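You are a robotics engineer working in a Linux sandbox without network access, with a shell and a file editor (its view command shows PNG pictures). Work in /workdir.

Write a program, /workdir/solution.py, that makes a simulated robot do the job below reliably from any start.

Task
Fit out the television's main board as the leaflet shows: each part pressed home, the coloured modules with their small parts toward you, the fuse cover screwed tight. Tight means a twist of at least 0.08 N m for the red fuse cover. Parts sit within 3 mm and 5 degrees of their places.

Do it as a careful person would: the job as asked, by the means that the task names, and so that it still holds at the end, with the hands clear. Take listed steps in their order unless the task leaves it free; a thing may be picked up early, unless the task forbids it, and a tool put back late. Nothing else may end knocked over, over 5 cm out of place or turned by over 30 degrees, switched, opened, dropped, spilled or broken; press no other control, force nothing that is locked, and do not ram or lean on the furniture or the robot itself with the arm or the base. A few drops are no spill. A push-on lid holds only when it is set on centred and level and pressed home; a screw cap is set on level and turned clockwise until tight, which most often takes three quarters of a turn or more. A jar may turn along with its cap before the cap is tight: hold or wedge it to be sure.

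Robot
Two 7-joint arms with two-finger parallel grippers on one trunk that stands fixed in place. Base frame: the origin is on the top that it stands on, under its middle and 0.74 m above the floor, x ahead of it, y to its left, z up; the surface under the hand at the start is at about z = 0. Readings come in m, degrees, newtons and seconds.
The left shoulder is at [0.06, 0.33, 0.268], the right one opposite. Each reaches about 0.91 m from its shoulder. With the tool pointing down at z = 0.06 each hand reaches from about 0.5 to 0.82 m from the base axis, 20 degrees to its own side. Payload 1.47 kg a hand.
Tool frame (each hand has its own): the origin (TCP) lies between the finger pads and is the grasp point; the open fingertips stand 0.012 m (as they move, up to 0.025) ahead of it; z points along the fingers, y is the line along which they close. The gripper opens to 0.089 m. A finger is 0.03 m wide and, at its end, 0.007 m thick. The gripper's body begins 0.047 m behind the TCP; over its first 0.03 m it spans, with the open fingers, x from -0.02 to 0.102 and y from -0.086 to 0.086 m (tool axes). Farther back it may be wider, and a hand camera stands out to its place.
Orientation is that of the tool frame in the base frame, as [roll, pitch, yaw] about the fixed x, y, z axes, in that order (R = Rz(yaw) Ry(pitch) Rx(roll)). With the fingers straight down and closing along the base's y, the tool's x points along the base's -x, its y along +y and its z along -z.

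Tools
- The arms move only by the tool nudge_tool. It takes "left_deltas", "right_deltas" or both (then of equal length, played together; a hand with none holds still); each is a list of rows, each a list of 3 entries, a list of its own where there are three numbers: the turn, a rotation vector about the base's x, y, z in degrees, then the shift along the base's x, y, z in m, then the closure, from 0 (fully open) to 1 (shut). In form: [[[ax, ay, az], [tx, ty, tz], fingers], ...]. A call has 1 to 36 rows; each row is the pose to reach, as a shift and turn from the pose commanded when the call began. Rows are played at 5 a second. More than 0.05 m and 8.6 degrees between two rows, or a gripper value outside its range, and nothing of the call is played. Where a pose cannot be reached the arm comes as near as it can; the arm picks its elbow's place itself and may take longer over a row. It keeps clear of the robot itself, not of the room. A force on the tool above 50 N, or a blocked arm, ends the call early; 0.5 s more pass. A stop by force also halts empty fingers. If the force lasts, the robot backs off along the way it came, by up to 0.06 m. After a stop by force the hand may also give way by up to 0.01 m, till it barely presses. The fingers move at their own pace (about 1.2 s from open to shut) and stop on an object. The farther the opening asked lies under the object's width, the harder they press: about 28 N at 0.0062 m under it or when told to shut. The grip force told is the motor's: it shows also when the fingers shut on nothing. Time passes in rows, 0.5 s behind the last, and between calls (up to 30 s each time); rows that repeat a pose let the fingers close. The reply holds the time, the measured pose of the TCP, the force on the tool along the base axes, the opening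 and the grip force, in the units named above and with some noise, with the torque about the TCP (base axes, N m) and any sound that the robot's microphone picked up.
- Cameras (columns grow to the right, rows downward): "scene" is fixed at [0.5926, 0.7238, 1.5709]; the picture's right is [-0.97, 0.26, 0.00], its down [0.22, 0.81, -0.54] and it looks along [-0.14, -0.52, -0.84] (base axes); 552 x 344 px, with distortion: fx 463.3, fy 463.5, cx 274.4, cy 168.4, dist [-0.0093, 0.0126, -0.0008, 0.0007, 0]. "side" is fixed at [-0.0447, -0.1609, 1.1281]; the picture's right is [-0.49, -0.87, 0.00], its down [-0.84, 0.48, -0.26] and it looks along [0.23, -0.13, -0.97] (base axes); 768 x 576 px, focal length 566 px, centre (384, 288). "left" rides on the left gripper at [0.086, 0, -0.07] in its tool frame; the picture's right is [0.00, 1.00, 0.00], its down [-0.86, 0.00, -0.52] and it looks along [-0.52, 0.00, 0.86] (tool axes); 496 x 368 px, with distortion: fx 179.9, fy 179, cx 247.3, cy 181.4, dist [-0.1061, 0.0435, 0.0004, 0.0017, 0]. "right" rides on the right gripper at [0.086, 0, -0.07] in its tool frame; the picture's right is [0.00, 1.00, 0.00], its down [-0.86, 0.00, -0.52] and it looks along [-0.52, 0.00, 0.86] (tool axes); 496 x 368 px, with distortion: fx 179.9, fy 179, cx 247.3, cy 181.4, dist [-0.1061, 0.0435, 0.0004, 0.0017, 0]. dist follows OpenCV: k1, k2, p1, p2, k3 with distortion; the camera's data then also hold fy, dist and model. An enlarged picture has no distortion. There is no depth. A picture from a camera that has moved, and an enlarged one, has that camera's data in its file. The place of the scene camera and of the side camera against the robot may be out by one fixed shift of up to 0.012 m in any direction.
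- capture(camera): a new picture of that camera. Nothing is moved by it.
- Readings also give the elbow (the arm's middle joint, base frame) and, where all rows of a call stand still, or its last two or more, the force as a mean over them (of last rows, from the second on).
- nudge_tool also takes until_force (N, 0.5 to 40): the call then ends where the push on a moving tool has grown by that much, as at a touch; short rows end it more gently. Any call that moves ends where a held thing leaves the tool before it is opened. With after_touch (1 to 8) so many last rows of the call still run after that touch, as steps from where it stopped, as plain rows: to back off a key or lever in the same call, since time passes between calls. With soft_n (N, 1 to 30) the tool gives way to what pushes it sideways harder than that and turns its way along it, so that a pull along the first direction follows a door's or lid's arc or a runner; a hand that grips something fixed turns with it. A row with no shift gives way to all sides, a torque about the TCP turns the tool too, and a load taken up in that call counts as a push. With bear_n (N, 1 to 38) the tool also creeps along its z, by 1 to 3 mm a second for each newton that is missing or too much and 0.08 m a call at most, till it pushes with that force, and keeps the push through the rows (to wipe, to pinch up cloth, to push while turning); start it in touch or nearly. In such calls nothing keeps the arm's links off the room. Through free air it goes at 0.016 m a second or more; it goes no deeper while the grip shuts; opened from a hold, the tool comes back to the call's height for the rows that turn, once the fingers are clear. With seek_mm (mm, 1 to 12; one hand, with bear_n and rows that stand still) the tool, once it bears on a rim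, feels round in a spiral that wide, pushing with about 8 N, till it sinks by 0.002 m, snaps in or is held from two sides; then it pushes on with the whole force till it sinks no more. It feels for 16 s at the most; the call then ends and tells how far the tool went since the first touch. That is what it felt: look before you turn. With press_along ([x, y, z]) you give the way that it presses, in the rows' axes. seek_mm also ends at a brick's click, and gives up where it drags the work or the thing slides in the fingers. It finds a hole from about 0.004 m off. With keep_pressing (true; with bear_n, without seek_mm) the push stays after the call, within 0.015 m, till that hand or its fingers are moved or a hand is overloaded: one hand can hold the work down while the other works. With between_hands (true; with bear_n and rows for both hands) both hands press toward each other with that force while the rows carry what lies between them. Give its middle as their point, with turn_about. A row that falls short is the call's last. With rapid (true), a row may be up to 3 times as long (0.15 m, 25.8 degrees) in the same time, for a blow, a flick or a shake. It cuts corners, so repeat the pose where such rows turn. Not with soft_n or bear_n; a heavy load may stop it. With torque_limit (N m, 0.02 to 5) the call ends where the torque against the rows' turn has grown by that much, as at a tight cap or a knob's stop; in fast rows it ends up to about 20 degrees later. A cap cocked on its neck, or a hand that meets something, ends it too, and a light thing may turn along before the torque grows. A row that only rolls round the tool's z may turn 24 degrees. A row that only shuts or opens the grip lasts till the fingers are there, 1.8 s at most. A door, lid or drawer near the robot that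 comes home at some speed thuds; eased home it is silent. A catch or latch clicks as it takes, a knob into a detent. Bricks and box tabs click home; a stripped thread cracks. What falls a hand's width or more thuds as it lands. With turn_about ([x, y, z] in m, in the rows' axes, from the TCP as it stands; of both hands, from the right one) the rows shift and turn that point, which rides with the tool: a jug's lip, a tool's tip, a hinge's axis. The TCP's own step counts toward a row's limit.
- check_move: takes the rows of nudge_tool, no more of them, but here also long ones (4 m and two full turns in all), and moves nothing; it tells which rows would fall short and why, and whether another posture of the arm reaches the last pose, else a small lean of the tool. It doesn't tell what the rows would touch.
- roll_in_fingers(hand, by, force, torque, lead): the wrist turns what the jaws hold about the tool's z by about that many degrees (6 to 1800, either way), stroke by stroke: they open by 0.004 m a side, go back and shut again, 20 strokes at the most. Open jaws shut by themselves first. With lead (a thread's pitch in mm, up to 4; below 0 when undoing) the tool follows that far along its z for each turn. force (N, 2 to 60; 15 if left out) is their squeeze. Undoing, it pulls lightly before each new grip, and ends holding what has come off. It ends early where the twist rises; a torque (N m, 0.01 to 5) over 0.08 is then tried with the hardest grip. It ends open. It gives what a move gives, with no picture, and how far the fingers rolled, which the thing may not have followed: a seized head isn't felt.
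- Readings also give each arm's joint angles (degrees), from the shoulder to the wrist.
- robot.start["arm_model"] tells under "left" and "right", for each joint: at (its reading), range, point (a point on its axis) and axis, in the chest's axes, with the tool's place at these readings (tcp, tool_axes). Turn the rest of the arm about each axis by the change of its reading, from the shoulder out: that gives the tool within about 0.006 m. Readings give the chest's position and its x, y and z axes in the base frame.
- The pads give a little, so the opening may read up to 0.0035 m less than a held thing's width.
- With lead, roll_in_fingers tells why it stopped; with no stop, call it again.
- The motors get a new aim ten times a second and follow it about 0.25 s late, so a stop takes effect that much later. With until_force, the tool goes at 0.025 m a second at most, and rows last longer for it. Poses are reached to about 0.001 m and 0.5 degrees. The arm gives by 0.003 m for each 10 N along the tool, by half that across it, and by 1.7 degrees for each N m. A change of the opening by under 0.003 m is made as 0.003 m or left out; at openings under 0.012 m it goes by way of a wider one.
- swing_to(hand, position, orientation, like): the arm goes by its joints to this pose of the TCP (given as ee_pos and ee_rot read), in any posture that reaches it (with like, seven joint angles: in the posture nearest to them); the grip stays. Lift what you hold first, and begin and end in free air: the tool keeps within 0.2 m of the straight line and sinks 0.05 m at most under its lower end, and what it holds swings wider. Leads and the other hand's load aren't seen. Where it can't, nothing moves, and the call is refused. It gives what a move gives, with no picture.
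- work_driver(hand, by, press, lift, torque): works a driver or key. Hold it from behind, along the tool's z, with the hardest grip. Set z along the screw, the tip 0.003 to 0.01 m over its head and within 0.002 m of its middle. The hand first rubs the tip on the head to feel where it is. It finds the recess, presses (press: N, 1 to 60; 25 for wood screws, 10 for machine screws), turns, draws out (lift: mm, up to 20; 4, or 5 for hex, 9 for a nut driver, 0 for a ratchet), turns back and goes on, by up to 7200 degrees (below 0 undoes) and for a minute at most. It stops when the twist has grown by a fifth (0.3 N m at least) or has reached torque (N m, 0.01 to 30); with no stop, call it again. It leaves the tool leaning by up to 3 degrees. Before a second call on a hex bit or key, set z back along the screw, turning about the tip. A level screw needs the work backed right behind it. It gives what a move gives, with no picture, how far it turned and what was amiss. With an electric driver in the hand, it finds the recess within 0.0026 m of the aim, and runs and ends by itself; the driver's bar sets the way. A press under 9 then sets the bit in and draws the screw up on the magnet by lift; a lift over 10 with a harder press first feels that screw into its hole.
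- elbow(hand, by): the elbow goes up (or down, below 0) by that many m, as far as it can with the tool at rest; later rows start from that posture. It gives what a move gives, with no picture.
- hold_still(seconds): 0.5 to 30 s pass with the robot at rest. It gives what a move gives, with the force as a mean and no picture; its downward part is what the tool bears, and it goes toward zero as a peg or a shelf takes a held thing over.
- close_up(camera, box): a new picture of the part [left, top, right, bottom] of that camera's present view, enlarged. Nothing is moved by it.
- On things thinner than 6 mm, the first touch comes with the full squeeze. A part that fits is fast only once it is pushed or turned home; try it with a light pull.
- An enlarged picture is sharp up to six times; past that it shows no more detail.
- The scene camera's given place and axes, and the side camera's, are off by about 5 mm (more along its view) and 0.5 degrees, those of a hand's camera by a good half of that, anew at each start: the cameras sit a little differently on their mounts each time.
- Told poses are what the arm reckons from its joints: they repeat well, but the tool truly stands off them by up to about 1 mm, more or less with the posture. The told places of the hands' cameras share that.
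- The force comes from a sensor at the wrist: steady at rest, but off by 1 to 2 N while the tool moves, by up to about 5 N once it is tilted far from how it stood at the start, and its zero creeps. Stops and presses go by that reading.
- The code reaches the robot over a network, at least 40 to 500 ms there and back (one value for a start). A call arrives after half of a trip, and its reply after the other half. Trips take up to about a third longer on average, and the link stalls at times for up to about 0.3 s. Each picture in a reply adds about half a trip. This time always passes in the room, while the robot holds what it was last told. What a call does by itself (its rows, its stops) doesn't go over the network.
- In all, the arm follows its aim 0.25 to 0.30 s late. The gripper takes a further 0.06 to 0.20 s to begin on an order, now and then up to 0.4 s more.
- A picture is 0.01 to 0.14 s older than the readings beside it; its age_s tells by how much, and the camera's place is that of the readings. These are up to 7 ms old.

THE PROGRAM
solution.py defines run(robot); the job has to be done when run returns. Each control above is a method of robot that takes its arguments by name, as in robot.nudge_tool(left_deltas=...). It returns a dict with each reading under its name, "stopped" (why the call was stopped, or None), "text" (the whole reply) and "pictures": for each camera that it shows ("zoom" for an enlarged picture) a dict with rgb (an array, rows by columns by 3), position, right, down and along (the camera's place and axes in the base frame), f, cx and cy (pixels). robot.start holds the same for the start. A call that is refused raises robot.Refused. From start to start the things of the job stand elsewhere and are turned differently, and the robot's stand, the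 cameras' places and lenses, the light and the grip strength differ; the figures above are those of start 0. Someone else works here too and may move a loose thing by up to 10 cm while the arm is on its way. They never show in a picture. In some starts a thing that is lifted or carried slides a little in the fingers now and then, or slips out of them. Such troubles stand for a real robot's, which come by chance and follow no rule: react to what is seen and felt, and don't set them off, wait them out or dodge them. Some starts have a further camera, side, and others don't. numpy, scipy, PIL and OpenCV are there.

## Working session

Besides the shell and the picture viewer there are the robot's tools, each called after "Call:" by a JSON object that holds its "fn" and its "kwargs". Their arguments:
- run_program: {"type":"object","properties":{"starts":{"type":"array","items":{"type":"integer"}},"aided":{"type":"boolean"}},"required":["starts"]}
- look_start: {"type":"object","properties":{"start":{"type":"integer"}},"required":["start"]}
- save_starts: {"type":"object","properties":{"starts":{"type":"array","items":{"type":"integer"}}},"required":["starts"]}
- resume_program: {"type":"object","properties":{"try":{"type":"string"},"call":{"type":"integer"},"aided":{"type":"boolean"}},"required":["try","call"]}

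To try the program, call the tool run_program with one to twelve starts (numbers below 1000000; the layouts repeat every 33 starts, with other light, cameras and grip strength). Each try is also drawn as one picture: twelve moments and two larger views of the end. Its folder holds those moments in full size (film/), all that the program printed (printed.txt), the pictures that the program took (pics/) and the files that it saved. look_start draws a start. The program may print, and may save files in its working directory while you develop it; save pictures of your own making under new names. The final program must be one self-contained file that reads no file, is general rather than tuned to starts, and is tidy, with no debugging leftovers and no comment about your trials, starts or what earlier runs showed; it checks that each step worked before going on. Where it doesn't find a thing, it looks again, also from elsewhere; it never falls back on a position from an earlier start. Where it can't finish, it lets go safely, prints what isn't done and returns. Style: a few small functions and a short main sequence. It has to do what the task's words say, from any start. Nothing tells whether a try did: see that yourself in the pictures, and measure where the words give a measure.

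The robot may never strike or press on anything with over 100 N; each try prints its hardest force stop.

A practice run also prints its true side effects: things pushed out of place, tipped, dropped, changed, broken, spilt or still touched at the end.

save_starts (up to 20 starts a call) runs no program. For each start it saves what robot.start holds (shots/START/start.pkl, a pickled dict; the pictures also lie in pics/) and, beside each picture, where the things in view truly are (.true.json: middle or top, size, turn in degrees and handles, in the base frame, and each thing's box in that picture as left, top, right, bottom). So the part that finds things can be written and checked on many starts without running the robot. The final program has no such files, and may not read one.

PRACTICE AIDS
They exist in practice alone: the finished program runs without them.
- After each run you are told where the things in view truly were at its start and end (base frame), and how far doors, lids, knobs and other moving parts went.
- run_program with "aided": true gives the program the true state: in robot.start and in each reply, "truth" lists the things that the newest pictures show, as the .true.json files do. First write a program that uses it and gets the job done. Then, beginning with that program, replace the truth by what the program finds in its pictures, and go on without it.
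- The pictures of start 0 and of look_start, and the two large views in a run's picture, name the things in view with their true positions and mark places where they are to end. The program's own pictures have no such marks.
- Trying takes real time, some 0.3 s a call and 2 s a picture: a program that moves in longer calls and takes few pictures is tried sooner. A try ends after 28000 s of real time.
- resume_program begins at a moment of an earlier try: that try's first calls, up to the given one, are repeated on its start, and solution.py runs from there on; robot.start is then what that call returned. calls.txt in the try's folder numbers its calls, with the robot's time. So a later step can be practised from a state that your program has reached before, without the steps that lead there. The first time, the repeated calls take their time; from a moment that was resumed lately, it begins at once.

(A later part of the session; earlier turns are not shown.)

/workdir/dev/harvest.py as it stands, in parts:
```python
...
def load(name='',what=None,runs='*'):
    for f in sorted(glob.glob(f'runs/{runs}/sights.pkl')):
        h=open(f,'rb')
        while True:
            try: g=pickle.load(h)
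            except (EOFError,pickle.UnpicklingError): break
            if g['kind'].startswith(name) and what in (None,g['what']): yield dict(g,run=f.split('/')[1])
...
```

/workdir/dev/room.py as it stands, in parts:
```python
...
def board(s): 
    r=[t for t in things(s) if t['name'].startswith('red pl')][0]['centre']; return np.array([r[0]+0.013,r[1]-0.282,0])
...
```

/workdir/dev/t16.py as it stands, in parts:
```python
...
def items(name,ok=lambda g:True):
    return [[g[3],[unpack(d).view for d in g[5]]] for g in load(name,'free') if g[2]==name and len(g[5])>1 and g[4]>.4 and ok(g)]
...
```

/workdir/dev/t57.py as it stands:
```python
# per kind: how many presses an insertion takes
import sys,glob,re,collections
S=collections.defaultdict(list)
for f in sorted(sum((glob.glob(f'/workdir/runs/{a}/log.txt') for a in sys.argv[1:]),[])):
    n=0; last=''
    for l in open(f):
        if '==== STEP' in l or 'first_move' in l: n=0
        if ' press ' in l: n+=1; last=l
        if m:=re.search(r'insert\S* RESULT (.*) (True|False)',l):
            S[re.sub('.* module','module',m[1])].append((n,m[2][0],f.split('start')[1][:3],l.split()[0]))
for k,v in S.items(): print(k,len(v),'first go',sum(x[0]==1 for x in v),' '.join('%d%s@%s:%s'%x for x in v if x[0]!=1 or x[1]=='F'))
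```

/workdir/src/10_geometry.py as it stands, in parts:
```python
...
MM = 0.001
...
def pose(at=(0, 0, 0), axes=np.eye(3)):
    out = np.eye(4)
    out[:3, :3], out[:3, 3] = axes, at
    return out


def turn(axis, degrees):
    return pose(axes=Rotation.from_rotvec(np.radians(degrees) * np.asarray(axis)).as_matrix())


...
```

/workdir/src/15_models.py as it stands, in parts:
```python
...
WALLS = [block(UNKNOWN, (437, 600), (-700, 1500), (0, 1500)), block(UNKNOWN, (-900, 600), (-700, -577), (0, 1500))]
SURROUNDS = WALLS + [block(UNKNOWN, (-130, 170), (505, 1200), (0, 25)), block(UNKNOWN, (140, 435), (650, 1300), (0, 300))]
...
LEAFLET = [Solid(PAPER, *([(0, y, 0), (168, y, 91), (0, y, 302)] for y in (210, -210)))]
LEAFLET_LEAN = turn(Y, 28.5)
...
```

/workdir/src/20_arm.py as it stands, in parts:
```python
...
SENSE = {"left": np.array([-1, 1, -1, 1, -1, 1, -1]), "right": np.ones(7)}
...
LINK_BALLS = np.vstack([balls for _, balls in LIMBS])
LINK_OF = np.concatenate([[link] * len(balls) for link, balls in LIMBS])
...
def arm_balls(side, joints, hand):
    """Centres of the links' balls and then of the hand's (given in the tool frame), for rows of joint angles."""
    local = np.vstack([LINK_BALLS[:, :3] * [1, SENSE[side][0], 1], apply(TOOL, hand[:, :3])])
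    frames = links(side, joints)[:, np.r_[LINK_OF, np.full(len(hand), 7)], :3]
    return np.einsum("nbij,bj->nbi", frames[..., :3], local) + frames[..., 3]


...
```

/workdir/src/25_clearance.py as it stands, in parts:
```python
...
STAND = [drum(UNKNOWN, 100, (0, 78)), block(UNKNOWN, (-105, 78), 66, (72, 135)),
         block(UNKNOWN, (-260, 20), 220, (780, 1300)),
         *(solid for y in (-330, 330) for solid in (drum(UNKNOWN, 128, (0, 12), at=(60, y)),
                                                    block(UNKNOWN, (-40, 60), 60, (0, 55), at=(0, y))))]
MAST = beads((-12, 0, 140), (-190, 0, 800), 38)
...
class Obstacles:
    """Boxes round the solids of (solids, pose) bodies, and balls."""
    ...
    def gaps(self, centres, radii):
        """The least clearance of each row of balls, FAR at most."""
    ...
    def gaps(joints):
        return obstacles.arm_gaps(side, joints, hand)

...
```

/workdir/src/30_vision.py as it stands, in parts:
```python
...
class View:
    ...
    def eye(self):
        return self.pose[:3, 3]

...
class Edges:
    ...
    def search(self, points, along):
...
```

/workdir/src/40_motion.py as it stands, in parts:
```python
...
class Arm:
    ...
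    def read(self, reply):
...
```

```bash
cd /workdir && awk '$1>=690 && $1<=925' runs/028_start445/log.txt | grep -v touch_down | sed 's/  */ /g' | cut -c1-150; awk '$1>=440 && $1<=560' runs/028_start443/log.txt | grep -v touch_down | sed 's/  */ /g' | cut -c1-150
```

```text
 698 1252 take sup 0.63 refined [-0.1 -0. 1.5 -0.2 -0. 0.3] opening 12.2
 703 1265 check_hold sup 0.41 0.59 change [-1.4 0.1 -0.4 0.1 -4.8 0. ] z[ 0 9 100] 
 705 1268 line_up sup 0.68 socket [-0.2 0.2 0.3]
 713 1279 press nosnap 8.9:4 8.9:8 8.8:12 8.8:16 8.9:0 xy [ 0.3 -0.5] left [-0.4 0.4 0.3]
 722 1292 press nosnap 8.9:4 8.8:8 8.7:12 8.7:16 8.8:1 xy [ 0.1 -0.2] left [0. 0.2 0.7]
 731 1305 press nosnap 7.6:5 7.6:9 7.6:13 7.7:16 7.8:0 xy [0.6 0. ] left [0.5 0.7 0.5]
 740 1318 press nosnap 9.3:4 9.1:8 9.0:12 9.0:15 9.0:0 xy [-0.6 -0.3] left [-0.4 -0.3 0.4]
 758 1343 press SNAP 10.4:3 9.6:6 9.0:10 9.0:12 7.8:14 7.7:18 5.4:18 5.3:19 5.3:24 5.2:28 5.1:32 5.0:35 4.0:37 2.7:-5 xy [-0.4 2.2] left [ 1.2 2.2 -4.
 762 1348 looks_seated True sup 0.72 misfit [0.5 2.3 1. ] 
 762 1348 insert(2s) RESULT white module True
 762 1348 ==== STEP 7 green module
 770 1361 inspect green mod [407 342 32] -> [407.4 342.3 31.5] z[ 0 0 100] y[ 0 100 0] (gre:0.66)
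 770 1361 first_move left stopovers 0 cost 0.8 lean 0/0 w 12.0 open 26/26 tool [-0. -0. 62.] to [365.8 182.3 29.1]
 778 1378 take sup 0.70 refined [-0.1 -0.2 0.6 0.4 -0. -0.2] opening 12.2
 783 1390 check_hold sup 0.38 0.51 change [-0.5 -0.2 0. 0.1 -0.4 0.2] z[ 0 0 100] 
 785 1393 line_up sup 0.67 socket [-0.5 0.1 0.3]
 795 1408 press SNAP 6.5:3 5.8:6 4.4:9 4.4:11 4.3:16 0.3:11 0.3:0 xy [0.1 0.2] left [0.1 0.3 0.3]
 799 1412 looks_seated True sup 0.58 misfit [0.3 1.1 0.9] 
 799 1412 insert(2s) RESULT green module True
 799 1412 ==== STEP 8 shield can
 808 1427 inspect shield ca [464 287 27] -> [464.4 286.9 27.3] z[ 0 0 100] y[-64 77 0] (shi:0.87)
 808 1427 first_move left stopovers 0 cost 1.6 lean 0/0 w 25.4 open 39/39 tool [-0. -0. 56.] to [365.7 105.3 28.3]
 818 1446 take sup 0.86 refined [-0.4 0.2 0.6 0. 0.2 0. ] opening 25.1
 823 1457 check_hold sup 0.88 0.88 change [-0.6 -0.4 -0.1 -0.5 -0.1 0.2] z[ 1 0 100] 
 825 1461 line_up sup 0.66 socket [-0.4 -0.2 -0. ]
 831 1474 press nosnap 4.2:6 4.2:13 4.2:0 xy [0.2 0. ] left [-1.1 0. 0.4]
 838 1484 press nosnap 4.3:6 4.2:13 4.5:1 xy [-0.2 -0.1] left [-0.7 1.7 1.3]
 845 1494 press nosnap 4.0:5 3.9:13 4.1:1 xy [0.4 0.3] left [-0.3 0.3 1.1]
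 852 1504 press nosnap 4.4:1 4.3:7 4.4:-2 xy [0. 0.2] left [ 0.3 -0.3 -1.6]
 858 1512 press nosnap 4.1:6 3.9:1 xy [-0.4 -0.1] left [ 0.8 -0.1 0.6]
 866 1523 press nosnap 5.4:0 4.0:1 3.9:7 4.0:2 xy [ 0.1 -0.2] left [-0.4 2.6 2. ]
 873 1533 press nosnap 4.0:2 4.0:10 4.1:-0 xy [0.2 0.5] left [ 0.1 -0.6 -0.3]
 881 1544 press nosnap 7.9:6 4.0:-0 4.0:6 4.0:-1 xy [-0.3 0.9] left [-0.1 -1.9 -1. ]
 890 1557 press nosnap 7.7:4 4.9:1 4.0:4 3.8:8 3.9:0 xy [0.5 0.6] left [ 0.7 -0.7 0. ]
 896 1565 press nosnap 3.8:6 3.9:1 xy [0. 0.] left [-0.8 -0.3 0.6]
 903 1575 press nosnap 3.9:3 3.9:8 3.9:0 xy [ 0.2 -0.5] left [0.2 0.4 0.5]
 907 1582 check_hold sup 0.31 0.87 change [-0.3 0.3 3.7 0.2 -0.2 -0.1] z[ -1 0 100] 
 909 1586 line_up sup 0.67 socket [-0.5 -0.1 0. ]
 915 1599 press nosnap -0.3:6 -0.4:15 -0.3:1 xy [0. 0.] left [-0.6 0.5 0.8]
 919 1603 looks_seated True sup 0.79 misfit [0.5 0.4 0.5] 
 919 1603 insert(3s) RESULT shield can True
 919 1603 ==== STEP 9 shield can
 443 812 press SNAP 5.8:4 5.8:6 5.8:8 5.6:10 5.1:13 4.5:15 4.2:16 1.2:15 1.3:1 xy [0. 0.] left [-2. -0.3 1.4]
 447 817 looks_seated True sup 0.75 misfit [1.1 1.2 1.6] 
 447 817 insert(2s) RESULT flyback transformer True
 447 817 ==== STEP 4 heat sink
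 458 835 inspect(2s) heat sink [ 442 -399 9] -> [ 442.9 -398.7 9.5] z[-81 -58 1] y[-58 81 0] (hea:0.71)
 458 835 first_move right stopovers 1 cost 4.2 lean 30/60 w 32.0 open 46/46 tool [25.1 0. 31.5] to [ 489.8 -439.2 0. ]
 464 854 SETBACK the right arm didn't arrive: None
 473 872 take(3s) sup 0.68 refined [-1.1 -0.9 0.6 0.2 -0.5 -0.1] opening 32.0
 480 886 check_hold sup 0.53 0.54 change [ 0.3 -0.1 0.4 -0.2 -0.1 0.1] z[ 0 0 100] 
 498 922 inspect heat sink [ 491 -439 17] -> [ 490.8 -439.2 17.5] z[ 0 -1 100] y[-100 1 0] (hea:0.68)
 498 922 first_move right stopovers 0 cost 1.4 lean 15/15 w 18.0 open 32/32 tool [-0. -5.6 37.9] to [ 432.4 -109.2 28.8]
 507 941 take sup 0.74 refined [ 0.5 -0.5 0.8 -0.3 0.2 0. ] opening 18.0
 513 955 check_hold sup 0.59 0.60 change [-0.6 0.6 0.2 0.1 -0.1 0. ] z[ 0 0 100] 
 515 959 line_up sup 0.55 socket [0.1 0.2 0.2]
 524 974 press SNAP 1.6:5 1.5:9 1.4:14 1.4:17 0.6:19 0.6:1 xy [-0.2 -0.2] left [-0.2 -0.1 0.6]
 528 979 looks_seated True sup 0.73 misfit [0.2 0.3 0.8] 
 528 979 insert(2s) RESULT heat sink True
 528 979 ==== STEP 5 heat sink
 539 999 inspect(2s) heat sink [ 169 -325 10] -> [ 169.3 -324.7 10.5] z[-71 70 0] y[70 71 0] (hea:0.58)
 539 999 first_move left stopovers 2 cost 3.7 lean 45/45 w 34.0 open 48/48 tool [23.5 15. 17. ] to [ 155.1 -107.7 9. ]
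 548 1022 SETBACK the left hand fell short
 548 1022 FORGET heat sink [ 169. -325. 11.] carry
```

Call:
{"fn": "run_program", "kwargs": {"starts": [446,447,448,449,450,451,452,453]}}

```text
start 446: the program ran to its end; ended at 3942 s after 2066 calls; force stops 0; side effects: none; picture: runs/029_start446/film.png
truly, at the start (base frame, m): long fuse middle [0.287, -0.325, 0.022], turned -90.0 degrees; copper shield can middle [0.5, 0.169, 0.027], turned 44.0 degrees; copper shield can middle [0.603, 0.306, 0.027], turned 145.0 degrees; red plug-in module middle [0.347, 0.342, 0.032], turned -90.0 degrees; yellow plug-in module middle [0.287, 0.428, 0.032], turned -90.0 degrees; blue plug-in module middle [0.407, 0.428, 0.032], turned -90.0 degrees; green plug-in module middle [0.407, 0.342, 0.032], turned -90.0 degrees; white plug-in module middle [0.347, 0.428, 0.032], turned -90.0 degrees; tuner module middle [0.149, 0.214, 0.009], turned -77.0 degrees; orange relay middle [0.487, 0.092, 0.009], turned -97.0 degrees; orange relay middle [0.493, -0.235, 0.009], turned -95.0 degrees; flyback transformer middle [0.188, -0.049, 0.016], turned -81.0 degrees; power transformer middle [0.131, -0.134, 0.018], turned 1.0 degrees; smoothing capacitor middle [0.413, -0.167, 0.012], turned -24.0 degrees; smoothing capacitor middle [0.381, -0.437, 0.012], turned -73.0 degrees; heat sink middle [0.296, -0.415, 0.009], turned -176.0 degrees
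truly, at the end (base frame, m): long fuse middle [0.294, 0.015, 0.046], turned -58.0 degrees; copper shield can middle [0.365, 0.105, 0.055], turned 90.0 degrees; copper shield can middle [0.365, 0.182, 0.055], turned 90.0 degrees; red plug-in module middle [0.432, 0.185, 0.054], turned -90.0 degrees; yellow plug-in module middle [0.432, 0.118, 0.054], turned -90.0 degrees; blue plug-in module middle [0.432, 0.051, 0.054], turned -90.0 degrees; green plug-in module middle [0.365, 0.182, 0.054], turned -90.0 degrees; white plug-in module middle [0.365, 0.105, 0.054], turned -90.0 degrees; tuner module middle [0.294, 0.18, 0.053], turned -89.0 degrees; orange relay middle [0.294, 0.115, 0.047], turned -90.0 degrees; orange relay middle [0.294, 0.068, 0.047], turned -90.0 degrees; flyback transformer middle [0.432, -0.068, 0.059], turned -90.0 degrees; power transformer middle [0.294, -0.058, 0.052], turned -90.0 degrees; smoothing capacitor middle [0.365, -0.018, 0.049], turned -154.0 degrees; smoothing capacitor middle [0.365, -0.07, 0.049], turned 158.0 degrees; heat sink middle [0.365, 0.038, 0.045], turned -90.0 degrees

start 447: the program ran to its end; ended at 2638 s after 1624 calls; force stops 0; side effects: none; picture: runs/029_start447/film.png
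truly, at the start (base frame, m): long fuse middle [0.287, -0.325, 0.022], turned -90.0 degrees; copper shield can middle [0.642, 0.372, 0.027], turned -135.0 degrees; copper shield can middle [0.507, 0.315, 0.027], turned 15.0 degrees; red plug-in module middle [0.347, 0.342, 0.032], turned -90.0 degrees; yellow plug-in module middle [0.287, 0.428, 0.032], turned -90.0 degrees; blue plug-in module middle [0.407, 0.428, 0.032], turned -90.0 degrees; green plug-in module middle [0.407, 0.342, 0.032], turned -90.0 degrees; white plug-in module middle [0.347, 0.428, 0.032], turned -90.0 degrees; tuner module middle [0.432, 0.269, 0.009], turned -174.0 degrees; orange relay middle [0.488, 0.035, 0.009], turned 65.0 degrees; orange relay middle [0.44, -0.22, 0.009], turned 91.0 degrees; flyback transformer middle [0.143, -0.005, 0.016], turned -46.0 degrees; power transformer middle [0.654, -0.218, 0.018], turned 37.0 degrees; smoothing capacitor middle [0.498, -0.126, 0.012], turned 148.0 degrees; smoothing capacitor middle [0.238, -0.307, 0.012], turned 136.0 degrees; heat sink middle [0.484, 0.163, 0.009], turned -83.0 degrees
truly, at the end (base frame, m): long fuse middle [0.294, 0.015, 0.046], turned -30.0 degrees; copper shield can middle [0.365, 0.182, 0.055], turned -90.0 degrees; copper shield can middle [0.365, 0.105, 0.055], turned 90.0 degrees; red plug-in module middle [0.432, 0.185, 0.054], turned -91.0 degrees; yellow plug-in module middle [0.432, 0.118, 0.054], turned -90.0 degrees; blue plug-in module middle [0.432, 0.051, 0.054], turned -90.0 degrees; green plug-in module middle [0.365, 0.182, 0.054], turned -90.0 degrees; white plug-in module middle [0.365, 0.105, 0.054], turned -90.0 degrees; tuner module middle [0.293, 0.18, 0.053], turned 90.0 degrees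; orange relay middle [0.294, 0.115, 0.047], turned -90.0 degrees; orange relay middle [0.294, 0.07, 0.048], turned 90.0 degrees; flyback transformer middle [0.432, -0.068, 0.059], turned -90.0 degrees; power transformer middle [0.294, -0.058, 0.052], turned -90.0 degrees; smoothing capacitor middle [0.365, -0.018, 0.049], turned 153.0 degrees; smoothing capacitor middle [0.365, -0.07, 0.049], turned -8.0 degrees; heat sink middle [0.432, -0.01, 0.045], turned 90.0 degrees

start 448: the program ran to its end; ended at 3267 s after 1839 calls; force stops 0; side effects: none; picture: runs/029_start448/film.png
truly, at the start (base frame, m): long fuse middle [0.287, -0.325, 0.022], turned -90.0 degrees; copper shield can middle [0.304, 0.508, 0.027], turned 41.0 degrees; copper shield can middle [0.201, 0.359, 0.027], turned 173.0 degrees; red plug-in module middle [0.347, 0.342, 0.032], turned -90.0 degrees; yellow plug-in module middle [0.287, 0.428, 0.032], turned -90.0 degrees; blue plug-in module middle [0.407, 0.428, 0.032], turned -90.0 degrees; green plug-in module middle [0.407, 0.342, 0.032], turned -90.0 degrees; white plug-in module middle [0.347, 0.428, 0.032], turned -90.0 degrees; tuner module middle [0.623, 0.425, 0.009], turned 163.0 degrees; orange relay middle [0.218, 0.14, 0.009], turned 30.0 degrees; orange relay middle [0.495, -0.269, 0.009], turned 10.0 degrees; flyback transformer middle [0.114, -0.117, 0.016], turned 59.0 degrees; power transformer middle [0.163, -0.258, 0.018], turned 66.0 degrees; smoothing capacitor middle [0.277, -0.146, 0.012], turned -164.0 degrees; smoothing capacitor middle [0.49, 0.076, 0.012], turned -157.0 degrees; heat sink middle [0.526, -0.152, 0.009], turned -175.0 degrees
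truly, at the end (base frame, m): long fuse middle [0.294, 0.015, 0.046], turned -30.0 degrees; copper shield can middle [0.365, 0.182, 0.055], turned -90.0 degrees; copper shield can middle [0.365, 0.105, 0.055], turned 90.0 degrees; red plug-in module middle [0.432, 0.185, 0.054], turned -89.0 degrees; yellow plug-in module middle [0.432, 0.118, 0.054], turned -91.0 degrees; blue plug-in module middle [0.432, 0.051, 0.054], turned -89.0 degrees; green plug-in module middle [0.365, 0.182, 0.054], turned -90.0 degrees; white plug-in module middle [0.365, 0.105, 0.054], turned -90.0 degrees; tuner module middle [0.294, 0.18, 0.053], turned 90.0 degrees; orange relay middle [0.294, 0.115, 0.047], turned -90.0 degrees; orange relay middle [0.294, 0.068, 0.047], turned 90.0 degrees; flyback transformer middle [0.432, -0.068, 0.059], turned -90.0 degrees; power transformer middle [0.294, -0.058, 0.052], turned -90.0 degrees; smoothing capacitor middle [0.365, -0.07, 0.049], turned -49.0 degrees; smoothing capacitor middle [0.365, -0.018, 0.049], turned -28.0 degrees; heat sink middle [0.432, -0.01, 0.045], turned 90.0 degrees

start 449: the program ran to its end; ended at 4172 s after 2706 calls; force stops 1, the hardest at 50 N; side effects: mb relay0 on the floor; picture: runs/029_start449/film.png
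truly, at the start (base frame, m): long fuse middle [0.287, -0.325, 0.022], turned -90.0 degrees; copper shield can middle [0.534, 0.465, 0.027], turned -22.0 degrees; copper shield can middle [0.504, 0.392, 0.027], turned -30.0 degrees; red plug-in module middle [0.347, 0.342, 0.032], turned -90.0 degrees; yellow plug-in module middle [0.287, 0.428, 0.032], turned -90.0 degrees; blue plug-in module middle [0.407, 0.428, 0.032], turned -90.0 degrees; green plug-in module middle [0.407, 0.342, 0.032], turned -90.0 degrees; white plug-in module middle [0.347, 0.428, 0.032], turned -90.0 degrees; tuner module middle [0.21, 0.145, 0.009], turned 112.0 degrees; orange relay middle [0.194, -0.095, 0.009], turned 22.0 degrees; orange relay middle [0.155, 0.028, 0.009], turned -81.0 degrees; flyback transformer middle [0.422, -0.293, 0.016], turned 122.0 degrees; power transformer middle [0.228, -0.45, 0.018], turned -135.0 degrees; smoothing capacitor middle [0.35, -0.406, 0.012], turned 44.0 degrees; smoothing capacitor middle [0.352, -0.162, 0.012], turned 83.0 degrees; heat sink middle [0.493, -0.218, 0.009], turned -47.0 degrees
truly, at the end (base frame, m): long fuse middle [0.287, -0.325, 0.022], turned -90.0 degrees; copper shield can middle [0.365, 0.182, 0.055], turned -90.0 degrees; copper shield can middle [0.365, 0.105, 0.055], turned 90.0 degrees; red plug-in module middle [0.432, 0.185, 0.054], turned -89.0 degrees; yellow plug-in module middle [0.432, 0.118, 0.054], turned -90.0 degrees; blue plug-in module middle [0.432, 0.051, 0.054], turned -90.0 degrees; green plug-in module middle [0.365, 0.182, 0.054], turned -90.0 degrees; white plug-in module middle [0.365, 0.105, 0.054], turned -90.0 degrees; tuner module middle [0.294, 0.18, 0.053], turned -89.0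 degrees; orange relay middle [-0.454, -0.236, -0.731], turned 5.0 degrees; orange relay middle [0.294, 0.115, 0.047], turned 90.0 degrees; flyback transformer middle [0.432, -0.068, 0.059], turned -90.0 degrees; power transformer middle [0.228, -0.45, 0.018], turned -135.0 degrees; smoothing capacitor middle [0.365, -0.07, 0.049], turned 59.0 degrees; smoothing capacitor middle [0.365, -0.018, 0.049], turned -91.0 degrees; heat sink middle [0.432, -0.01, 0.045], turned 90.0 degrees
Stopped: no relay is to be found. Not fitted: relay, fuse, fuse cover, power transformer.

start 450: the program ran to its end; ended at 2984 s after 1647 calls; force stops 0; side effects: none; picture: runs/029_start450/film.png
truly, at the start (base frame, m): long fuse middle [0.287, -0.625, 0.022], turned -90.0 degrees; copper shield can middle [0.519, -0.146, 0.027], turned 98.0 degrees; copper shield can middle [0.484, -0.036, 0.027], turned 167.0 degrees; red plug-in module middle [0.347, 0.042, 0.032], turned -90.0 degrees; yellow plug-in module middle [0.287, 0.128, 0.032], turned -90.0 degrees; blue plug-in module middle [0.407, 0.128, 0.032], turned -90.0 degrees; green plug-in module middle [0.407, 0.042, 0.032], turned -90.0 degrees; white plug-in module middle [0.347, 0.128, 0.032], turned -90.0 degrees; tuner module middle [0.273, -0.01, 0.014], turned -42.0 degrees; orange relay middle [0.234, -0.734, 0.009], turned -143.0 degrees; orange relay middle [0.142, -0.471, 0.009], turned 166.0 degrees; flyback transformer middle [0.49, -0.302, 0.016], turned -177.0 degrees; power transformer middle [0.461, -0.588, 0.018], turned -131.0 degrees; smoothing capacitor middle [0.382, -0.671, 0.012], turned -73.0 degrees; smoothing capacitor middle [0.516, -0.461, 0.012], turned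 175.0 degrees; heat sink middle [0.529, -0.38, 0.009], turned -166.0 degrees
truly, at the end (base frame, m): long fuse middle [0.294, -0.285, 0.046], turned -33.0 degrees; copper shield can middle [0.365, -0.194, 0.055], turned 90.0 degrees; copper shield can middle [0.365, -0.118, 0.055], turned 90.0 degrees; red plug-in module middle [0.432, -0.115, 0.054], turned -91.0 degrees; yellow plug-in module middle [0.432, -0.182, 0.054], turned -90.0 degrees; blue plug-in module middle [0.432, -0.249, 0.054], turned -90.0 degrees; green plug-in module middle [0.365, -0.118, 0.054], turned -90.0 degrees; white plug-in module middle [0.365, -0.195, 0.054], turned -90.0 degrees; tuner module middle [0.295, -0.12, 0.053], turned -90.0 degrees; orange relay middle [0.294, -0.232, 0.047], turned -90.0 degrees; orange relay middle [0.294, -0.185, 0.047], turned -90.0 degrees; flyback transformer middle [0.432, -0.368, 0.059], turned 91.0 degrees; power transformer middle [0.294, -0.358, 0.052], turned -90.0 degrees; smoothing capacitor middle [0.365, -0.37, 0.049], turned -61.0 degrees; smoothing capacitor middle [0.365, -0.318, 0.049], turned -18.0 degrees; heat sink middle [0.432, -0.31, 0.045], turned 90.0 degrees

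start 451: the program ran to its end; ended at 3275 s after 1953 calls; force stops 0; side effects: none; picture: runs/029_start451/film.png
truly, at the start (base frame, m): long fuse middle [0.237, -0.475, 0.022], turned -90.0 degrees; copper shield can middle [0.413, 0.305, 0.027], turned 64.0 degrees; copper shield can middle [0.178, 0.193, 0.027], turned -28.0 degrees; red plug-in module middle [0.297, 0.192, 0.032], turned -90.0 degrees; yellow plug-in module middle [0.237, 0.278, 0.032], turned -90.0 degrees; blue plug-in module middle [0.357, 0.278, 0.032], turned -90.0 degrees; green plug-in module middle [0.357, 0.192, 0.032], turned -90.0 degrees; white plug-in module middle [0.297, 0.278, 0.032], turned -90.0 degrees; tuner module middle [0.466, -0.012, 0.009], turned 141.0 degrees; orange relay middle [0.182, 0.009, 0.009], turned -139.0 degrees; orange relay middle [0.131, -0.457, 0.009], turned -71.0 degrees; flyback transformer middle [0.407, -0.43, 0.016], turned -102.0 degrees; power transformer middle [0.553, -0.461, 0.018], turned 91.0 degrees; smoothing capacitor middle [0.246, -0.297, 0.012], turned 77.0 degrees; smoothing capacitor middle [0.447, -0.104, 0.012], turned 22.0 degrees; heat sink middle [0.497, -0.384, 0.009], turned -115.0 degrees
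truly, at the end (base frame, m): copper shield can middle [0.315, 0.032, 0.055], turned 90.0 degrees; copper shield can middle [0.315, -0.045, 0.055], turned -90.0 degrees; red plug-in module middle [0.382, 0.035, 0.054], turned -90.0 degrees; yellow plug-in module middle [0.382, -0.032, 0.054], turned -90.0 degrees; blue plug-in module middle [0.382, -0.099, 0.054], turned -90.0 degrees; green plug-in module middle [0.315, 0.032, 0.054], turned -90.0 degrees; white plug-in module middle [0.315, -0.045, 0.054], turned -90.0 degrees; tuner module middle [0.244, 0.03, 0.053], turned -91.0 degrees; orange relay middle [0.244, -0.035, 0.047], turned -90.0 degrees; orange relay middle [0.244, -0.082, 0.047], turned 90.0 degrees; flyback transformer middle [0.382, -0.217, 0.06], turned 90.0 degrees; power transformer middle [0.245, -0.208, 0.052], turned 90.0 degrees; smoothing capacitor middle [0.315, -0.168, 0.049], turned 128.0 degrees; smoothing capacitor middle [0.315, -0.22, 0.049], turned -168.0 degrees; heat sink middle [0.315, -0.112, 0.045], turned 90.0 degrees; heat sink middle [0.382, -0.16, 0.045], turned 90.0 degrees

start 452: the program ran to its end; ended at 3310 s after 1837 calls; force stops 0; side effects: none; picture: runs/029_start452/film.png
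truly, at the start (base frame, m): long fuse middle [0.287, -0.425, 0.022], turned -90.0 degrees; copper shield can middle [0.56, 0.312, 0.027], turned -121.0 degrees; copper shield can middle [0.462, 0.268, 0.027], turned -126.0 degrees; red plug-in module middle [0.347, 0.242, 0.032], turned -90.0 degrees; yellow plug-in module middle [0.287, 0.328, 0.032], turned -90.0 degrees; blue plug-in module middle [0.407, 0.328, 0.032], turned -90.0 degrees; green plug-in module middle [0.407, 0.242, 0.032], turned -90.0 degrees; white plug-in module middle [0.347, 0.328, 0.032], turned -90.0 degrees; tuner module middle [0.649, 0.345, 0.009], turned 62.0 degrees; orange relay middle [0.506, -0.391, 0.009], turned 94.0 degrees; orange relay middle [0.185, -0.076, 0.009], turned 139.0 degrees; flyback transformer middle [0.509, -0.041, 0.016], turned 43.0 degrees; power transformer middle [0.412, -0.265, 0.018], turned 97.0 degrees; smoothing capacitor middle [0.509, -0.461, 0.012], turned -157.0 degrees; smoothing capacitor middle [0.461, -0.339, 0.012], turned 12.0 degrees; heat sink middle [0.504, -0.144, 0.009], turned 116.0 degrees
truly, at the end (base frame, m): long fuse middle [0.294, -0.085, 0.046], turned -30.0 degrees; copper shield can middle [0.365, 0.082, 0.055], turned -90.0 degrees; copper shield can middle [0.365, 0.005, 0.055], turned -90.0 degrees; red plug-in module middle [0.432, 0.085, 0.054], turned -90.0 degrees; yellow plug-in module middle [0.432, 0.018, 0.054], turned -90.0 degrees; blue plug-in module middle [0.432, -0.049, 0.054], turned -90.0 degrees; green plug-in module middle [0.365, 0.082, 0.054], turned -90.0 degrees; white plug-in module middle [0.365, 0.005, 0.054], turned -90.0 degrees; tuner module middle [0.294, 0.08, 0.053], turned 90.0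 degrees; orange relay middle [0.294, -0.032, 0.047], turned -90.0 degrees; orange relay middle [0.294, 0.015, 0.047], turned -90.0 degrees; flyback transformer middle [0.432, -0.168, 0.059], turned 90.0 degrees; power transformer middle [0.294, -0.158, 0.052], turned -90.0 degrees; smoothing capacitor middle [0.365, -0.17, 0.049], turned 152.0 degrees; smoothing capacitor middle [0.365, -0.118, 0.049], turned -27.0 degrees; heat sink middle [0.432, -0.11, 0.045], turned 90.0 degrees

start 453: the program ran to its end; ended at 2773 s after 1588 calls; force stops 0; side effects: none; picture: runs/029_start453/film.png
truly, at the start (base frame, m): long fuse middle [0.287, -0.325, 0.022], turned -90.0 degrees; copper shield can middle [0.45, 0.272, 0.028], turned -58.0 degrees; copper shield can middle [0.567, 0.291, 0.027], turned 93.0 degrees; red plug-in module middle [0.347, 0.342, 0.032], turned -90.0 degrees; yellow plug-in module middle [0.287, 0.428, 0.032], turned -90.0 degrees; blue plug-in module middle [0.407, 0.428, 0.032], turned -90.0 degrees; green plug-in module middle [0.407, 0.342, 0.032], turned -90.0 degrees; white plug-in module middle [0.347, 0.428, 0.032], turned -90.0 degrees; tuner module middle [0.218, -0.002, 0.009], turned -71.0 degrees; orange relay middle [0.404, -0.279, 0.013], turned 82.0 degrees; orange relay middle [0.166, -0.116, 0.009], turned 50.0 degrees; flyback transformer middle [0.278, -0.423, 0.016], turned -34.0 degrees; power transformer middle [0.423, -0.184, 0.018], turned -88.0 degrees; smoothing capacitor middle [0.548, -0.284, 0.012], turned -172.0 degrees; smoothing capacitor middle [0.329, -0.148, 0.012], turned 144.0 degrees; heat sink middle [0.377, -0.403, 0.009], turned 89.0 degrees
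truly, at the end (base frame, m): long fuse middle [0.294, 0.015, 0.046], turned -58.0 degrees; copper shield can middle [0.365, 0.105, 0.055], turned -90.0 degrees; copper shield can middle [0.365, 0.182, 0.055], turned 90.0 degrees; red plug-in module middle [0.432, 0.185, 0.054], turned -90.0 degrees; yellow plug-in module middle [0.432, 0.118, 0.054], turned -90.0 degrees; blue plug-in module middle [0.432, 0.051, 0.054], turned -90.0 degrees; green plug-in module middle [0.365, 0.182, 0.054], turned -90.0 degrees; white plug-in module middle [0.365, 0.105, 0.054], turned -90.0 degrees; tuner module middle [0.294, 0.179, 0.054], turned -90.0 degrees; orange relay middle [0.294, 0.067, 0.047], turned 90.0 degrees; orange relay middle [0.294, 0.115, 0.048], turned -90.0 degrees; flyback transformer middle [0.432, -0.068, 0.059], turned -90.0 degrees; power transformer middle [0.294, -0.058, 0.052], turned -90.0 degrees; smoothing capacitor middle [0.365, -0.07, 0.049], turned 31.0 degrees; smoothing capacitor middle [0.365, -0.018, 0.049], turned -59.0 degrees; heat sink middle [0.365, 0.038, 0.045], turned 90.0 degrees
```

```bash
cd /workdir && cat > dev/sum.sh <<'E'
#!/bin/bash
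for d in runs/$1_*; do echo "== ${d: -3} $(grep 'tighten' $d/log.txt | tail -1 | awk '{print $NF}') $(grep END $d/log.txt | awk '{print $2,$5}')"; grep -E 'SETBACK|RESULT.*False|fingertips|NONE|REFUSED|Traceback|   \. ' $d/log.txt | grep -v 'fuse cover False\|roll_in\|left the tool' | sed 's/  */ /g' | cut -c1-130 | head -${2:-12}; done; python3 dev/t57.py "$1*" | grep -v cover; python3 dev/t61.py "$1*"
E
chmod +x dev/sum.sh; dev/sum.sh 029; awk '/STEP 14/{on=1} on' runs/029_start449/log.txt | sed 's/  */ /g' | cut -c1-170 | head -30
```

```text
== 446 True 3942 3854
 460 832 SETBACK the flyback transformer slipped out of the fingers
 646 1184 SETBACK the heat sink isn't where it was
 680 1240 SETBACK the heat sink isn't where it was
 715 1300 SETBACK the heat sink isn't where it was
1191 2163 SETBACK the shield can slipped out of the fingers
1389 2552 SETBACK the capacitor slipped out of the fingers
== 447 True 2638 2908
== 448 True 3267 3462
 643 1063 SETBACK the heat sink slipped out of the fingers
1007 1698 SETBACK the capacitor slipped out of the fingers
1203 2103 SETBACK the capacitor slipped out of the fingers
== 449  4172 4026
 435 671 SETBACK the right hand met something: stopped in row 4 (right hand): the force on the tool changed by as much as was aske
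 436 673 SETBACK the flyback transformer slipped out of the fingers
 827 1267 . nudge_tool stopped in row 3 (left hand): the force on the tool passed its limit at 50 []
1391 2248 SETBACK the relay slipped out of the fingers
1392 2249 . swing_to None ['heard: thud, thud']
1452 2335 . swing_to stopped (right hand): the arm was blocked (forearm on something outside); t []
1452 2335 SETBACK the right arm didn't arrive: stopped (right hand): the arm was blocked (forearm on something outside); the comma
1691 2684 SETBACK no relay is to be found
1846 2912 . swing_to stopped (right hand): the arm was blocked (forearm on something outside); t []
1846 2912 SETBACK the right arm didn't arrive: stopped (right hand): the arm was blocked (forearm on something outside); the comma
1979 3108 REFUSED swing_to it found no way there; nothing moved
1979 3108 SETBACK swing_to was refused: it found no way there; nothing moved
== 450 True 2984 3163
 974 1698 SETBACK the capacitor isn't where it was
== 451 True 3275 3487
 576 907 SETBACK the heat sink slipped out of the fingers
 875 1378 REFUSED swing_to it found no way there; nothing moved
 875 1378 SETBACK swing_to was refused: it found no way there; nothing moved
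 877 1380 REFUSED swing_to it found no way there; nothing moved
 877 1380 SETBACK swing_to was refused: it found no way there; nothing moved
 883 1385 REFUSED swing_to it found no way there; nothing moved
 883 1385 SETBACK swing_to was refused: it found no way there; nothing moved
 885 1386 REFUSED swing_to it found no way there; nothing moved
 885 1386 SETBACK swing_to was refused: it found no way there; nothing moved
 889 1389 REFUSED swing_to it found no way there; nothing moved
 889 1389 SETBACK swing_to was refused: it found no way there; nothing moved
 895 1394 REFUSED swing_to it found no way there; nothing moved
== 452 True 3310 3500
1000 1726 SETBACK the capacitor slipped out of the fingers
1077 1883 SETBACK the capacitor slipped out of the fingers
1148 2021 SETBACK the capacitor slipped out of the fingers
1279 2253 SETBACK the tuner slipped out of the fingers
1433 2519 SETBACK the relay slipped out of the fingers
== 453 True 2773 3027
module 40 first go 40 
flyback transformer 8 first go 8 
heat sink 16 first go 15 2T@450:663
shield can 16 first go 16 
capacitor 16 first go 16 
tuner 8 first go 7 2T@453:1216
relay 15 first go 14 3T@447:1415
fuse 7 first go 4 3T@446:1874 3T@447:1475 3T@450:1503
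power transformer 7 first go 7 
nudge shield ca 029446 z 120 moved   0 lands   2 [140 108]
nudge heat sink 029451 z  87 moved   1 lands  17 [ 150 -110]
nudge power tra 029451 z 147 moved   0 lands  20 [ 197 -434]
nudge flyback t 029449 z  87 moved   2 lands  31 [ 116 -494]
nudge capacitor 029452 z 132 moved   1 lands  47 [-215   78]
nudge capacitor 029448 z  61 moved   0 lands  56 [-226   -2]
nudge power tra 029451 z 157 moved   0 lands  65 [ 290 -487]
nudge capacitor 029448 z  73 moved   1 lands  73 [-268 -102]
nudge capacitor 029452 z  96 moved   0 lands  73 [-225   -4]
nudge capacitor 029446 z 126 moved   0 lands  90 [ 111 -472]
swing relay     029449 z 192 moved  36 lands  -1 0
swing power tra 029451 z 149 moved   1 lands   1 [ 199 -434]
swing flyback t 029446 z 151 moved  40 lands  32 [-146  -10]
swing capacitor 029452 z 153 moved  49 lands  54 [  53 -160]
swing relay     029452 z 185 moved  54 lands  65 [-84 -22]
swing tuner     029452 z 283 moved  10 lands  74 [285 462]
swing relay     029451 z 145 moved  48 lands  76 [  38 -445]
swing capacitor 029451 z 165 moved  51 lands 139 [ 177 -464]
swing heat sink 029448 z 177 moved  36 lands 156 [-158 -523]
1369 2208 ==== STEP 14 relay
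1377 2218 inspect(3s) relay [193 -95 10] -> [193. -95.1 9.9] z[ 39 -92 1] y[-92 -39 1] (rel:0.52 rel*:0.52)
1377 2218 first_move left stopovers 1 cost 2.5 lean 30/60 w 22.0 open 36/36 tool [24.1 0. 34.9] to [168.8 -60.3 0. ]
1388 2239 take sup 0.74 refined [ 0.5 -0.8 0.5 -1. -0.5 -0.3] opening 21.9
1391 2248 . swing_to stopped (left hand): the held thing left the tool; the commanded pose is no ['heard: thud']
1391 2248 SETBACK the relay slipped out of the fingers
1391 2248 FORGET relay [193. -96. 11.] carry
1392 2249 . swing_to None ['heard: thud, thud']
1417 2280 inspect relay [293 68 47] -> NOTHING ()
1452 2335 . swing_to stopped (right hand): the arm was blocked (forearm on something outside); t []
1452 2335 SETBACK the right arm didn't arrive: stopped (right hand): the arm was blocked (forearm on something outside); the commanded pose is now the measured one
1469 2357 inspect(2s) relay [360 145 98] -> NOTHING (rel:0.38 rel*:0.45)
1481 2374 inspect relay [293 68 47] -> NOTHING ()
1573 2517 inspect relay [368 92 49] -> NOTHING ()
1588 2539 inspect relay [293 68 47] -> NOTHING ()
1683 2675 inspect relay [293 68 47] -> NOTHING ()
1691 2684 SETBACK no relay is to be found
1706 2706 inspect fuse [ 287 -326 22] -> [ 286.3 -325.4 22.7] z[ 0 0 100] y[ 0 100 0] (fus:0.45 fus*:0.45)
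1721 2724 inspect(2s) power tra [ 226 -452 19] -> [ 227.1 -451.2 19.5] z[-71 71 -1] y[-71 -71 1] (pow:0.75)
1733 2742 inspect fuse cove [501 -36 12] -> [497.8 -33.9 14.8] z[ -1 2 100] y[ -4 100 -2] (fus:0.60)
1741 2752 inspect relay [293 68 47] -> NOTHING ()
1830 2887 inspect relay [414 199 90] -> NOTHING ()
1837 2895 inspect(2s) relay [377 191 44] -> NOTHING (rel:0.37 rel*:0.23)
1846 2912 . swing_to stopped (right hand): the arm was blocked (forearm on something outside); t []
1846 2912 SETBACK the right arm didn't arrive: stopped (right hand): the arm was blocked (forearm on something outside); the commanded pose is now the measured one
1859 2929 inspect relay [360 77 48] -> NOTHING ()
1877 2956 inspect relay [293 68 47] -> NOTHING ()
1979 3108 REFUSED swing_to it found no way there; nothing moved
1979 3108 SETBACK swing_to was refused: it found no way there; nothing moved
1997 3132 inspect relay [293 68 47] -> NOTHING ()
```

```bash
cd /workdir && export OMP_NUM_THREADS=1 OPENBLAS_NUM_THREADS=1 && cat > dev/t64.py <<'E'
# t64.py run calls (a-b): arguments and readings
from core import *
import re
run=sys.argv[1]; want=set()
for a in sys.argv[2:]: lo,*hi=map(int,a.split('-')); want|=set(range(lo,(hi or [lo])[0]+1))
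L=open(f'runs/{run}/log.txt').read(); b=np.array(re.findall(r'calibrate.*board \[(.*?)\]',L)[-1].split(),float); board=pose(b[:3]*MM)@turn(Z,b[5])
lf=board@pose(np.array(re.search(r'leaflet \[(.*?)\]',L)[1].split(),float)*MM)@LEAFLET_LEAN
G=dict(wall=Obstacles([(WALLS,board)],[]),rods=Obstacles([(SURROUNDS[2:],board)],[]),leaf=Obstacles([(LEAFLET,lf)],[]),stand=Obstacles([(STAND,np.eye(4))],MAST))
f=open(f'runs/{run}/rec.pkl','rb'); I=lambda v:np.round(v).astype(int)
for n in range(max(want)+1):
    name,kw,r=pickle.load(f)
    if n not in want or name=='close_up': continue
    s=kw.get('hand') or ('left' if 'left_deltas' in kw else 'right')
    if isinstance(r,str): print(n,s[0],'REFUSED',I(np.array(kw['position'])*1e3),I(kw['like']*SENSE[s])); continue
    q=np.array(r[s+'_joint angles'])*SENSE[s]; c=arm_balls(s,q[None],np.empty((0,4)))
    near={k:int(1e3*o.gaps(c[:,LINK_OF>=2],LINK_BALLS[LINK_OF>=2,3])[0]) for k,o in G.items()}
    print(n,name[:5],s[0],I(np.array(r[s+'_ee_pos'])*1e3),'q',I(q),'F',I(r[s+'_contact_force']),'o %.1f'%(r[s+'_opening']*1e3),{k:v for k,v in near.items() if v<39},('to %s'%I(kw['like']*SENSE[s]) if name=='swing_to' else 'by %s'%(np.array(kw[s+'_deltas'][-1][1])*1e3).round(1)) if r.get('stopped') else '',(r.get('stopped') or '')[20:60])
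E
python3 dev/t64.py 029_start449 431-436 820-829 1389-1391 1450-1452 1844-1846; awk '$1>=810 && $1<=835' runs/029_start449/log.txt | sed 's/  */ /g' | cut -c1-190
```

```text
431 swing r [ 452 -375  176] q [ 23  20 -14 107 -25  94 117] F [ 1  0 -2] o 45.9 {}  
432 swing r [ 479 -403  148] q [ 25  28 -15 106 -35  92 144] F [ 2  0 -2] o 45.9 {}  
434 nudge r [ 479 -402  148] q [ 26  28 -15 106 -36  92 144] F [ 2  0 -2] o 45.9 {}  
435 nudge r [ 482 -402   75] q [ 25  37 -14 106 -34  84 148] F [3 0 2] o 24.0 {} by [   1.    -0.6 -105.8] ght hand): the force on the tool changed
436 nudge r [ 480 -402   87] q [ 25  36 -15 106 -34  86 147] F [ 1  0 -1] o 0.0 {} by [-0.9  0.5 72.7] ght hand): the held thing left the tool;
820 nudge l [365 105  96] q [  38  -14  -75  145  -21   42 -111] F [ 1 -1  0] o 11.9 {}  
821 nudge l [365 105  96] q [  38  -14  -75  145  -21   42 -111] F [1 0 4] o 11.9 {}  
822 nudge l [365 104  95] q [  39  -13  -76  144  -20   42 -111] F [-1  0  6] o 11.9 {}  
823 nudge l [366 104  94] q [  39  -13  -76  144  -20   41 -111] F [-2  1 11] o 11.9 {}  
824 nudge l [365 104  93] q [  39  -13  -76  145  -20   41 -111] F [-1  0 13] o 11.9 {}  
825 nudge l [365 104  93] q [  40  -12  -77  145  -20   41 -111] F [-2  0 17] o 11.9 {}  
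826 nudge l [365 104  92] q [  39  -13  -76  145  -20   40 -111] F [-1  2 21] o 11.9 {}  
827 nudge l [365 105  89] q [  40  -12  -77  145  -20   39 -112] F [ 1 -1  0] o 11.9 {} by [-0.6  0.8 -2. ] ft hand): the force on the tool passed i
828 nudge l [365 105  89] q [  40  -12  -77  145  -20   40 -112] F [ 1 -1  0] o 11.9 {}  
829 nudge l [365 105  89] q [  40  -12  -77  145  -20   40 -112] F [1 0 0] o 25.7 {}  
1389 nudge l [ 200 -112  144] q [-48  30 -28  94   8  88 -12] F [1 0 1] o 21.9 {}  
1390 swing l [ 206 -154  167] q [-45  34 -31  84   4  89  25] F [ 0 -1  1] o 21.9 {}  
1391 swing l [ 217 -188  192] q [-43  38 -34  76   1  91  57] F [ 1 -1  1] o 0.0 {} to [-43  39 -34  75   1  91  61]  the held thing left the tool; the comma
1450 swing r [ 334 -267  477] q [ 12 -26  -2  99   4 111 -52] F [ 0  0 -1] o 88.8 {}  
1451 swing r [ 268 -220  318] q [  22  -32   -4  130    9  100 -104] F [ 0  0 -1] o 88.8 {}  
1452 swing r [ 175 -213  199] q [  26  -36   -1  154   13   92 -145] F [ 1  0 -1] o 88.8 {'wall': 29} to [  31  -38   -4  162   14   89 -156] : the arm was blocked (forearm on someth
1844 swing r [ 301 -286  207] q [-10 -31  13 147  11  81 -60] F [ 0  0 -1] o 88.8 {}  
1845 swing r [ 226 -255  213] q [   6  -37    6  150   11   92 -110] F [ 0  0 -2] o 88.8 {}  
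1846 swing r [ 156 -244  221] q [  19  -43    0  154   11  101 -156] F [ 1  0 -2] o 88.8 {'wall': 32} to [  22  -43   -2  155   11  102 -160] : the arm was blocked (forearm on someth
 815 1252 check_hold sup 0.53 0.55 change [ 0.3 -0.3 -0.2 -0.7 0.3 0.2] z[ -1 0 100] 
 817 1255 line_up sup 0.69 socket [0.3 0. 0.6]
 820 1259 touch_down by [ 0.3 -0.3 -4.7] force [ 0.1 -0.6 0.2] over floor 10.9
 827 1267 . nudge_tool stopped in row 3 (left hand): the force on the tool passed its limit at 50 []
 827 1267 press SNAP 7.2:4 6.3:6 6.0:12 5.0:14 4.4:17 4.2:21 0.4:1 xy [-0.1 0. ] left [ 0.1 -1. 0.6]
 831 1271 looks_seated False sup 0.76 misfit [0.4 1.5 0.5] 
 831 1271 insert RESULT white module True
 831 1271 ==== STEP 7 green module
```

```bash
cd /workdir && export OMP_NUM_THREADS=1 OPENBLAS_NUM_THREADS=1 && awk '$1>=850' runs/029_start451/log.txt | grep -v 'REFUSED\|touch_down\|was refused' | sed 's/  */ /g' | cut -c1-150 | head -8; grep -c REFUSED runs/029_start451/log.txt; python3 dev/t64.py 029_start451 868-897; awk '$1>=630 && $1<=740' runs/029_start446/log.txt | sed 's/  */ /g' | cut -c1-150
```

```text
 855 1346 press SNAP 8.0:3 7.2:7 6.8:10 6.2:13 4.8:16 4.8:20 1.5:14 1.5:-4 xy [-0.1 -0.2] left [ 2.8 -1.5 -4.5]
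 859 1351 looks_seated True sup 0.62 misfit [0.7 1.1 1. ] 
 859 1351 insert(2s) RESULT green module True
 859 1351 ==== STEP 8 shield can
 871 1371 inspect shield ca [178 193 28] -> [177.3 192.6 27.7] z[ 0 0 100] y[-88 47 0] (shi:0.75)
 871 1371 first_move right stopovers 0 cost 1.6 lean 0/0 w 55.4 open 69/69 tool [-0. 0. 52.8] to [314.9 -45.1 28.2]
 904 1405 inspect shield ca [177 193 28] -> [177.3 192.6 27.7] z[ 0 0 100] y[-88 47 0] (shi:0.62)
 904 1405 first_move right stopovers 0 cost 1.6 lean 0/0 w 25.4 open 39/39 tool [-0. -0. 56.] to [314.9 -45.1 28.2]
6
868 swing l [312 173 417] q [-28 -36  -7 118   4  93  40] F [0 0 0] o 25.9 {}  
869 swing l [191 155 162] q [-59 -51 -12 169  10  64  80] F [0 0 0] o 25.9 {}  
870 nudge l [192 155 162] q [-59 -51 -11 169  10  64  80] F [0 0 0] o 88.8 {}  
872 swing l [313 175 418] q [-29 -36  -6 118   5  93  40] F [0 0 0] o 88.8 {}  
873 swing l [329 331 618] q [  0 -20   0  68   0 122   0] F [ 0 -1  0] o 88.8 {}  
874 swing r [440 -39 416] q [22  0 19 88 -6 90 12] F [0 1 0] o 88.8 {}  
875 r REFUSED [177 193 163] [ 48  19  33 107 -12  57  24]
876 swing r [350 108 287] q [ 33  10  28  97 -10  74  19] F [0 0 0] o 88.8 {}  
877 r REFUSED [177 193 163] [ 48  19  33 107 -12  57  24]
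878 swing r [346 136 274] q [ 34  12  29  97 -11  70  19] F [-1  0  0] o 88.8 {}  
879 swing r [340 163 263] q [ 35  14  30  97 -12  65  19] F [0 0 0] o 88.8 {}  
880 swing r [330 190 253] q [ 37  17  31  97 -14  60  19] F [-1  0  1] o 88.8 {}  
881 swing r [279 198 220] q [ 40  18  32 100 -14  59  21] F [-1  0  0] o 88.8 {}  
882 swing r [228 198 191] q [ 42  18  34 104 -14  58  23] F [0 0 0] o 88.8 {}  
883 r REFUSED [177 193 163] [ 48  19  33 107 -12  57  24]
884 swing r [241 184 156] q [ 48  18  24 109 -10  52   4] F [0 0 0] o 88.8 {}  
885 r REFUSED [177 193 163] [ 48  19  33 107 -12  57  24]
886 swing r [242 182 163] q [ 45  16  27 111  -8  50   8] F [-1  0  0] o 88.8 {}  
887 swing r [244 180 171] q [ 40  14  31 114  -7  47  12] F [-1  0  0] o 88.8 {}  
888 swing r [209 188 166] q [ 44  16  32 111  -9  52  18] F [0 0 0] o 88.8 {}  
889 r REFUSED [177 193 163] [ 48  19  33 107 -12  57  24]
890 swing r [197 162 159] q [ 45  15  32 113  -9  56  20] F [0 0 0] o 88.8 {}  
891 swing r [186 135 152] q [ 42  14  35 114 -10  61  22] F [0 0 0] o 88.8 {}  
892 swing r [178 106 148] q [ 42  12  35 116 -10  65  23] F [0 0 0] o 88.8 {}  
893 swing r [178 136 153] q [ 43  15  35 113 -11  63  24] F [0 0 0] o 88.8 {}  
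894 swing r [178 164 158] q [ 44  17  36 110 -12  60  24] F [0 0 0] o 88.8 {}  
895 r REFUSED [177 193 163] [ 48  19  33 107 -12  57  24]
896 swing r [210 202 162] q [ 57  37  27  78 -18  87  -4] F [1 1 1] o 88.8 {}  
897 nudge r [210 202 162] q [ 57  37  27  78 -18  87  -4] F [1 1 0] o 88.8 {}  
 631 1157 looks_seated True sup 0.83 misfit [0.6 1.4 0.8] 
 631 1157 insert(2s) RESULT flyback transformer True
 631 1157 ==== STEP 4 heat sink
 646 1184 inspect(2s) heat sink [609 158 17] -> NOTHING (hea:0.05 hea*:0.03)
 646 1184 SETBACK the heat sink isn't where it was
 659 1208 inspect heat sink [415 -1 36] -> NOTHING ()
 671 1227 inspect(3s) heat sink [643 183 18] -> [624.1 161.7 21.6] z[100 8 -2] y[ 0 -16 -99] (hea:0.52 hea*:0.49)
 671 1227 survey(4s) missing [] green [407 341 31]; white [347 427 32]; fuse [ 287 -326 23]; tuner [149 213 8]; power [ 131 -136 19]; heat s [ 193 -15
 680 1240 inspect(2s) heat sink [624 162 22] -> NOTHING (hea:0.19 hea*:0.19)
 680 1240 SETBACK the heat sink isn't where it was
 694 1264 inspect(2s) heat sink [636 177 17] -> NOTHING (hea:0.27 hea*:0.18)
 704 1282 inspect(3s) heat sink [620 176 18] -> [605.9 160.1 24.3] z[71 14 69] y[ 69 3 -72] (hea:0.13 hea*:0.17)
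 704 1282 survey(6s) missing [] green [407 341 31]; white [347 427 32]; fuse [ 287 -326 23]; tuner [149 213 8]; power [ 131 -136 19]; heat s [ 193 -15
 715 1300 inspect(2s) heat sink [606 160 24] -> NOTHING (hea:0.29 hea*:0.15)
 715 1300 SETBACK the heat sink isn't where it was
 727 1322 inspect(2s) heat sink [610 158 16] -> NOTHING (hea:0.03 hea*:0.05)
 735 1333 inspect heat sink [590 156 17] -> NOTHING (hea:0.22 hea*:0.03)
```

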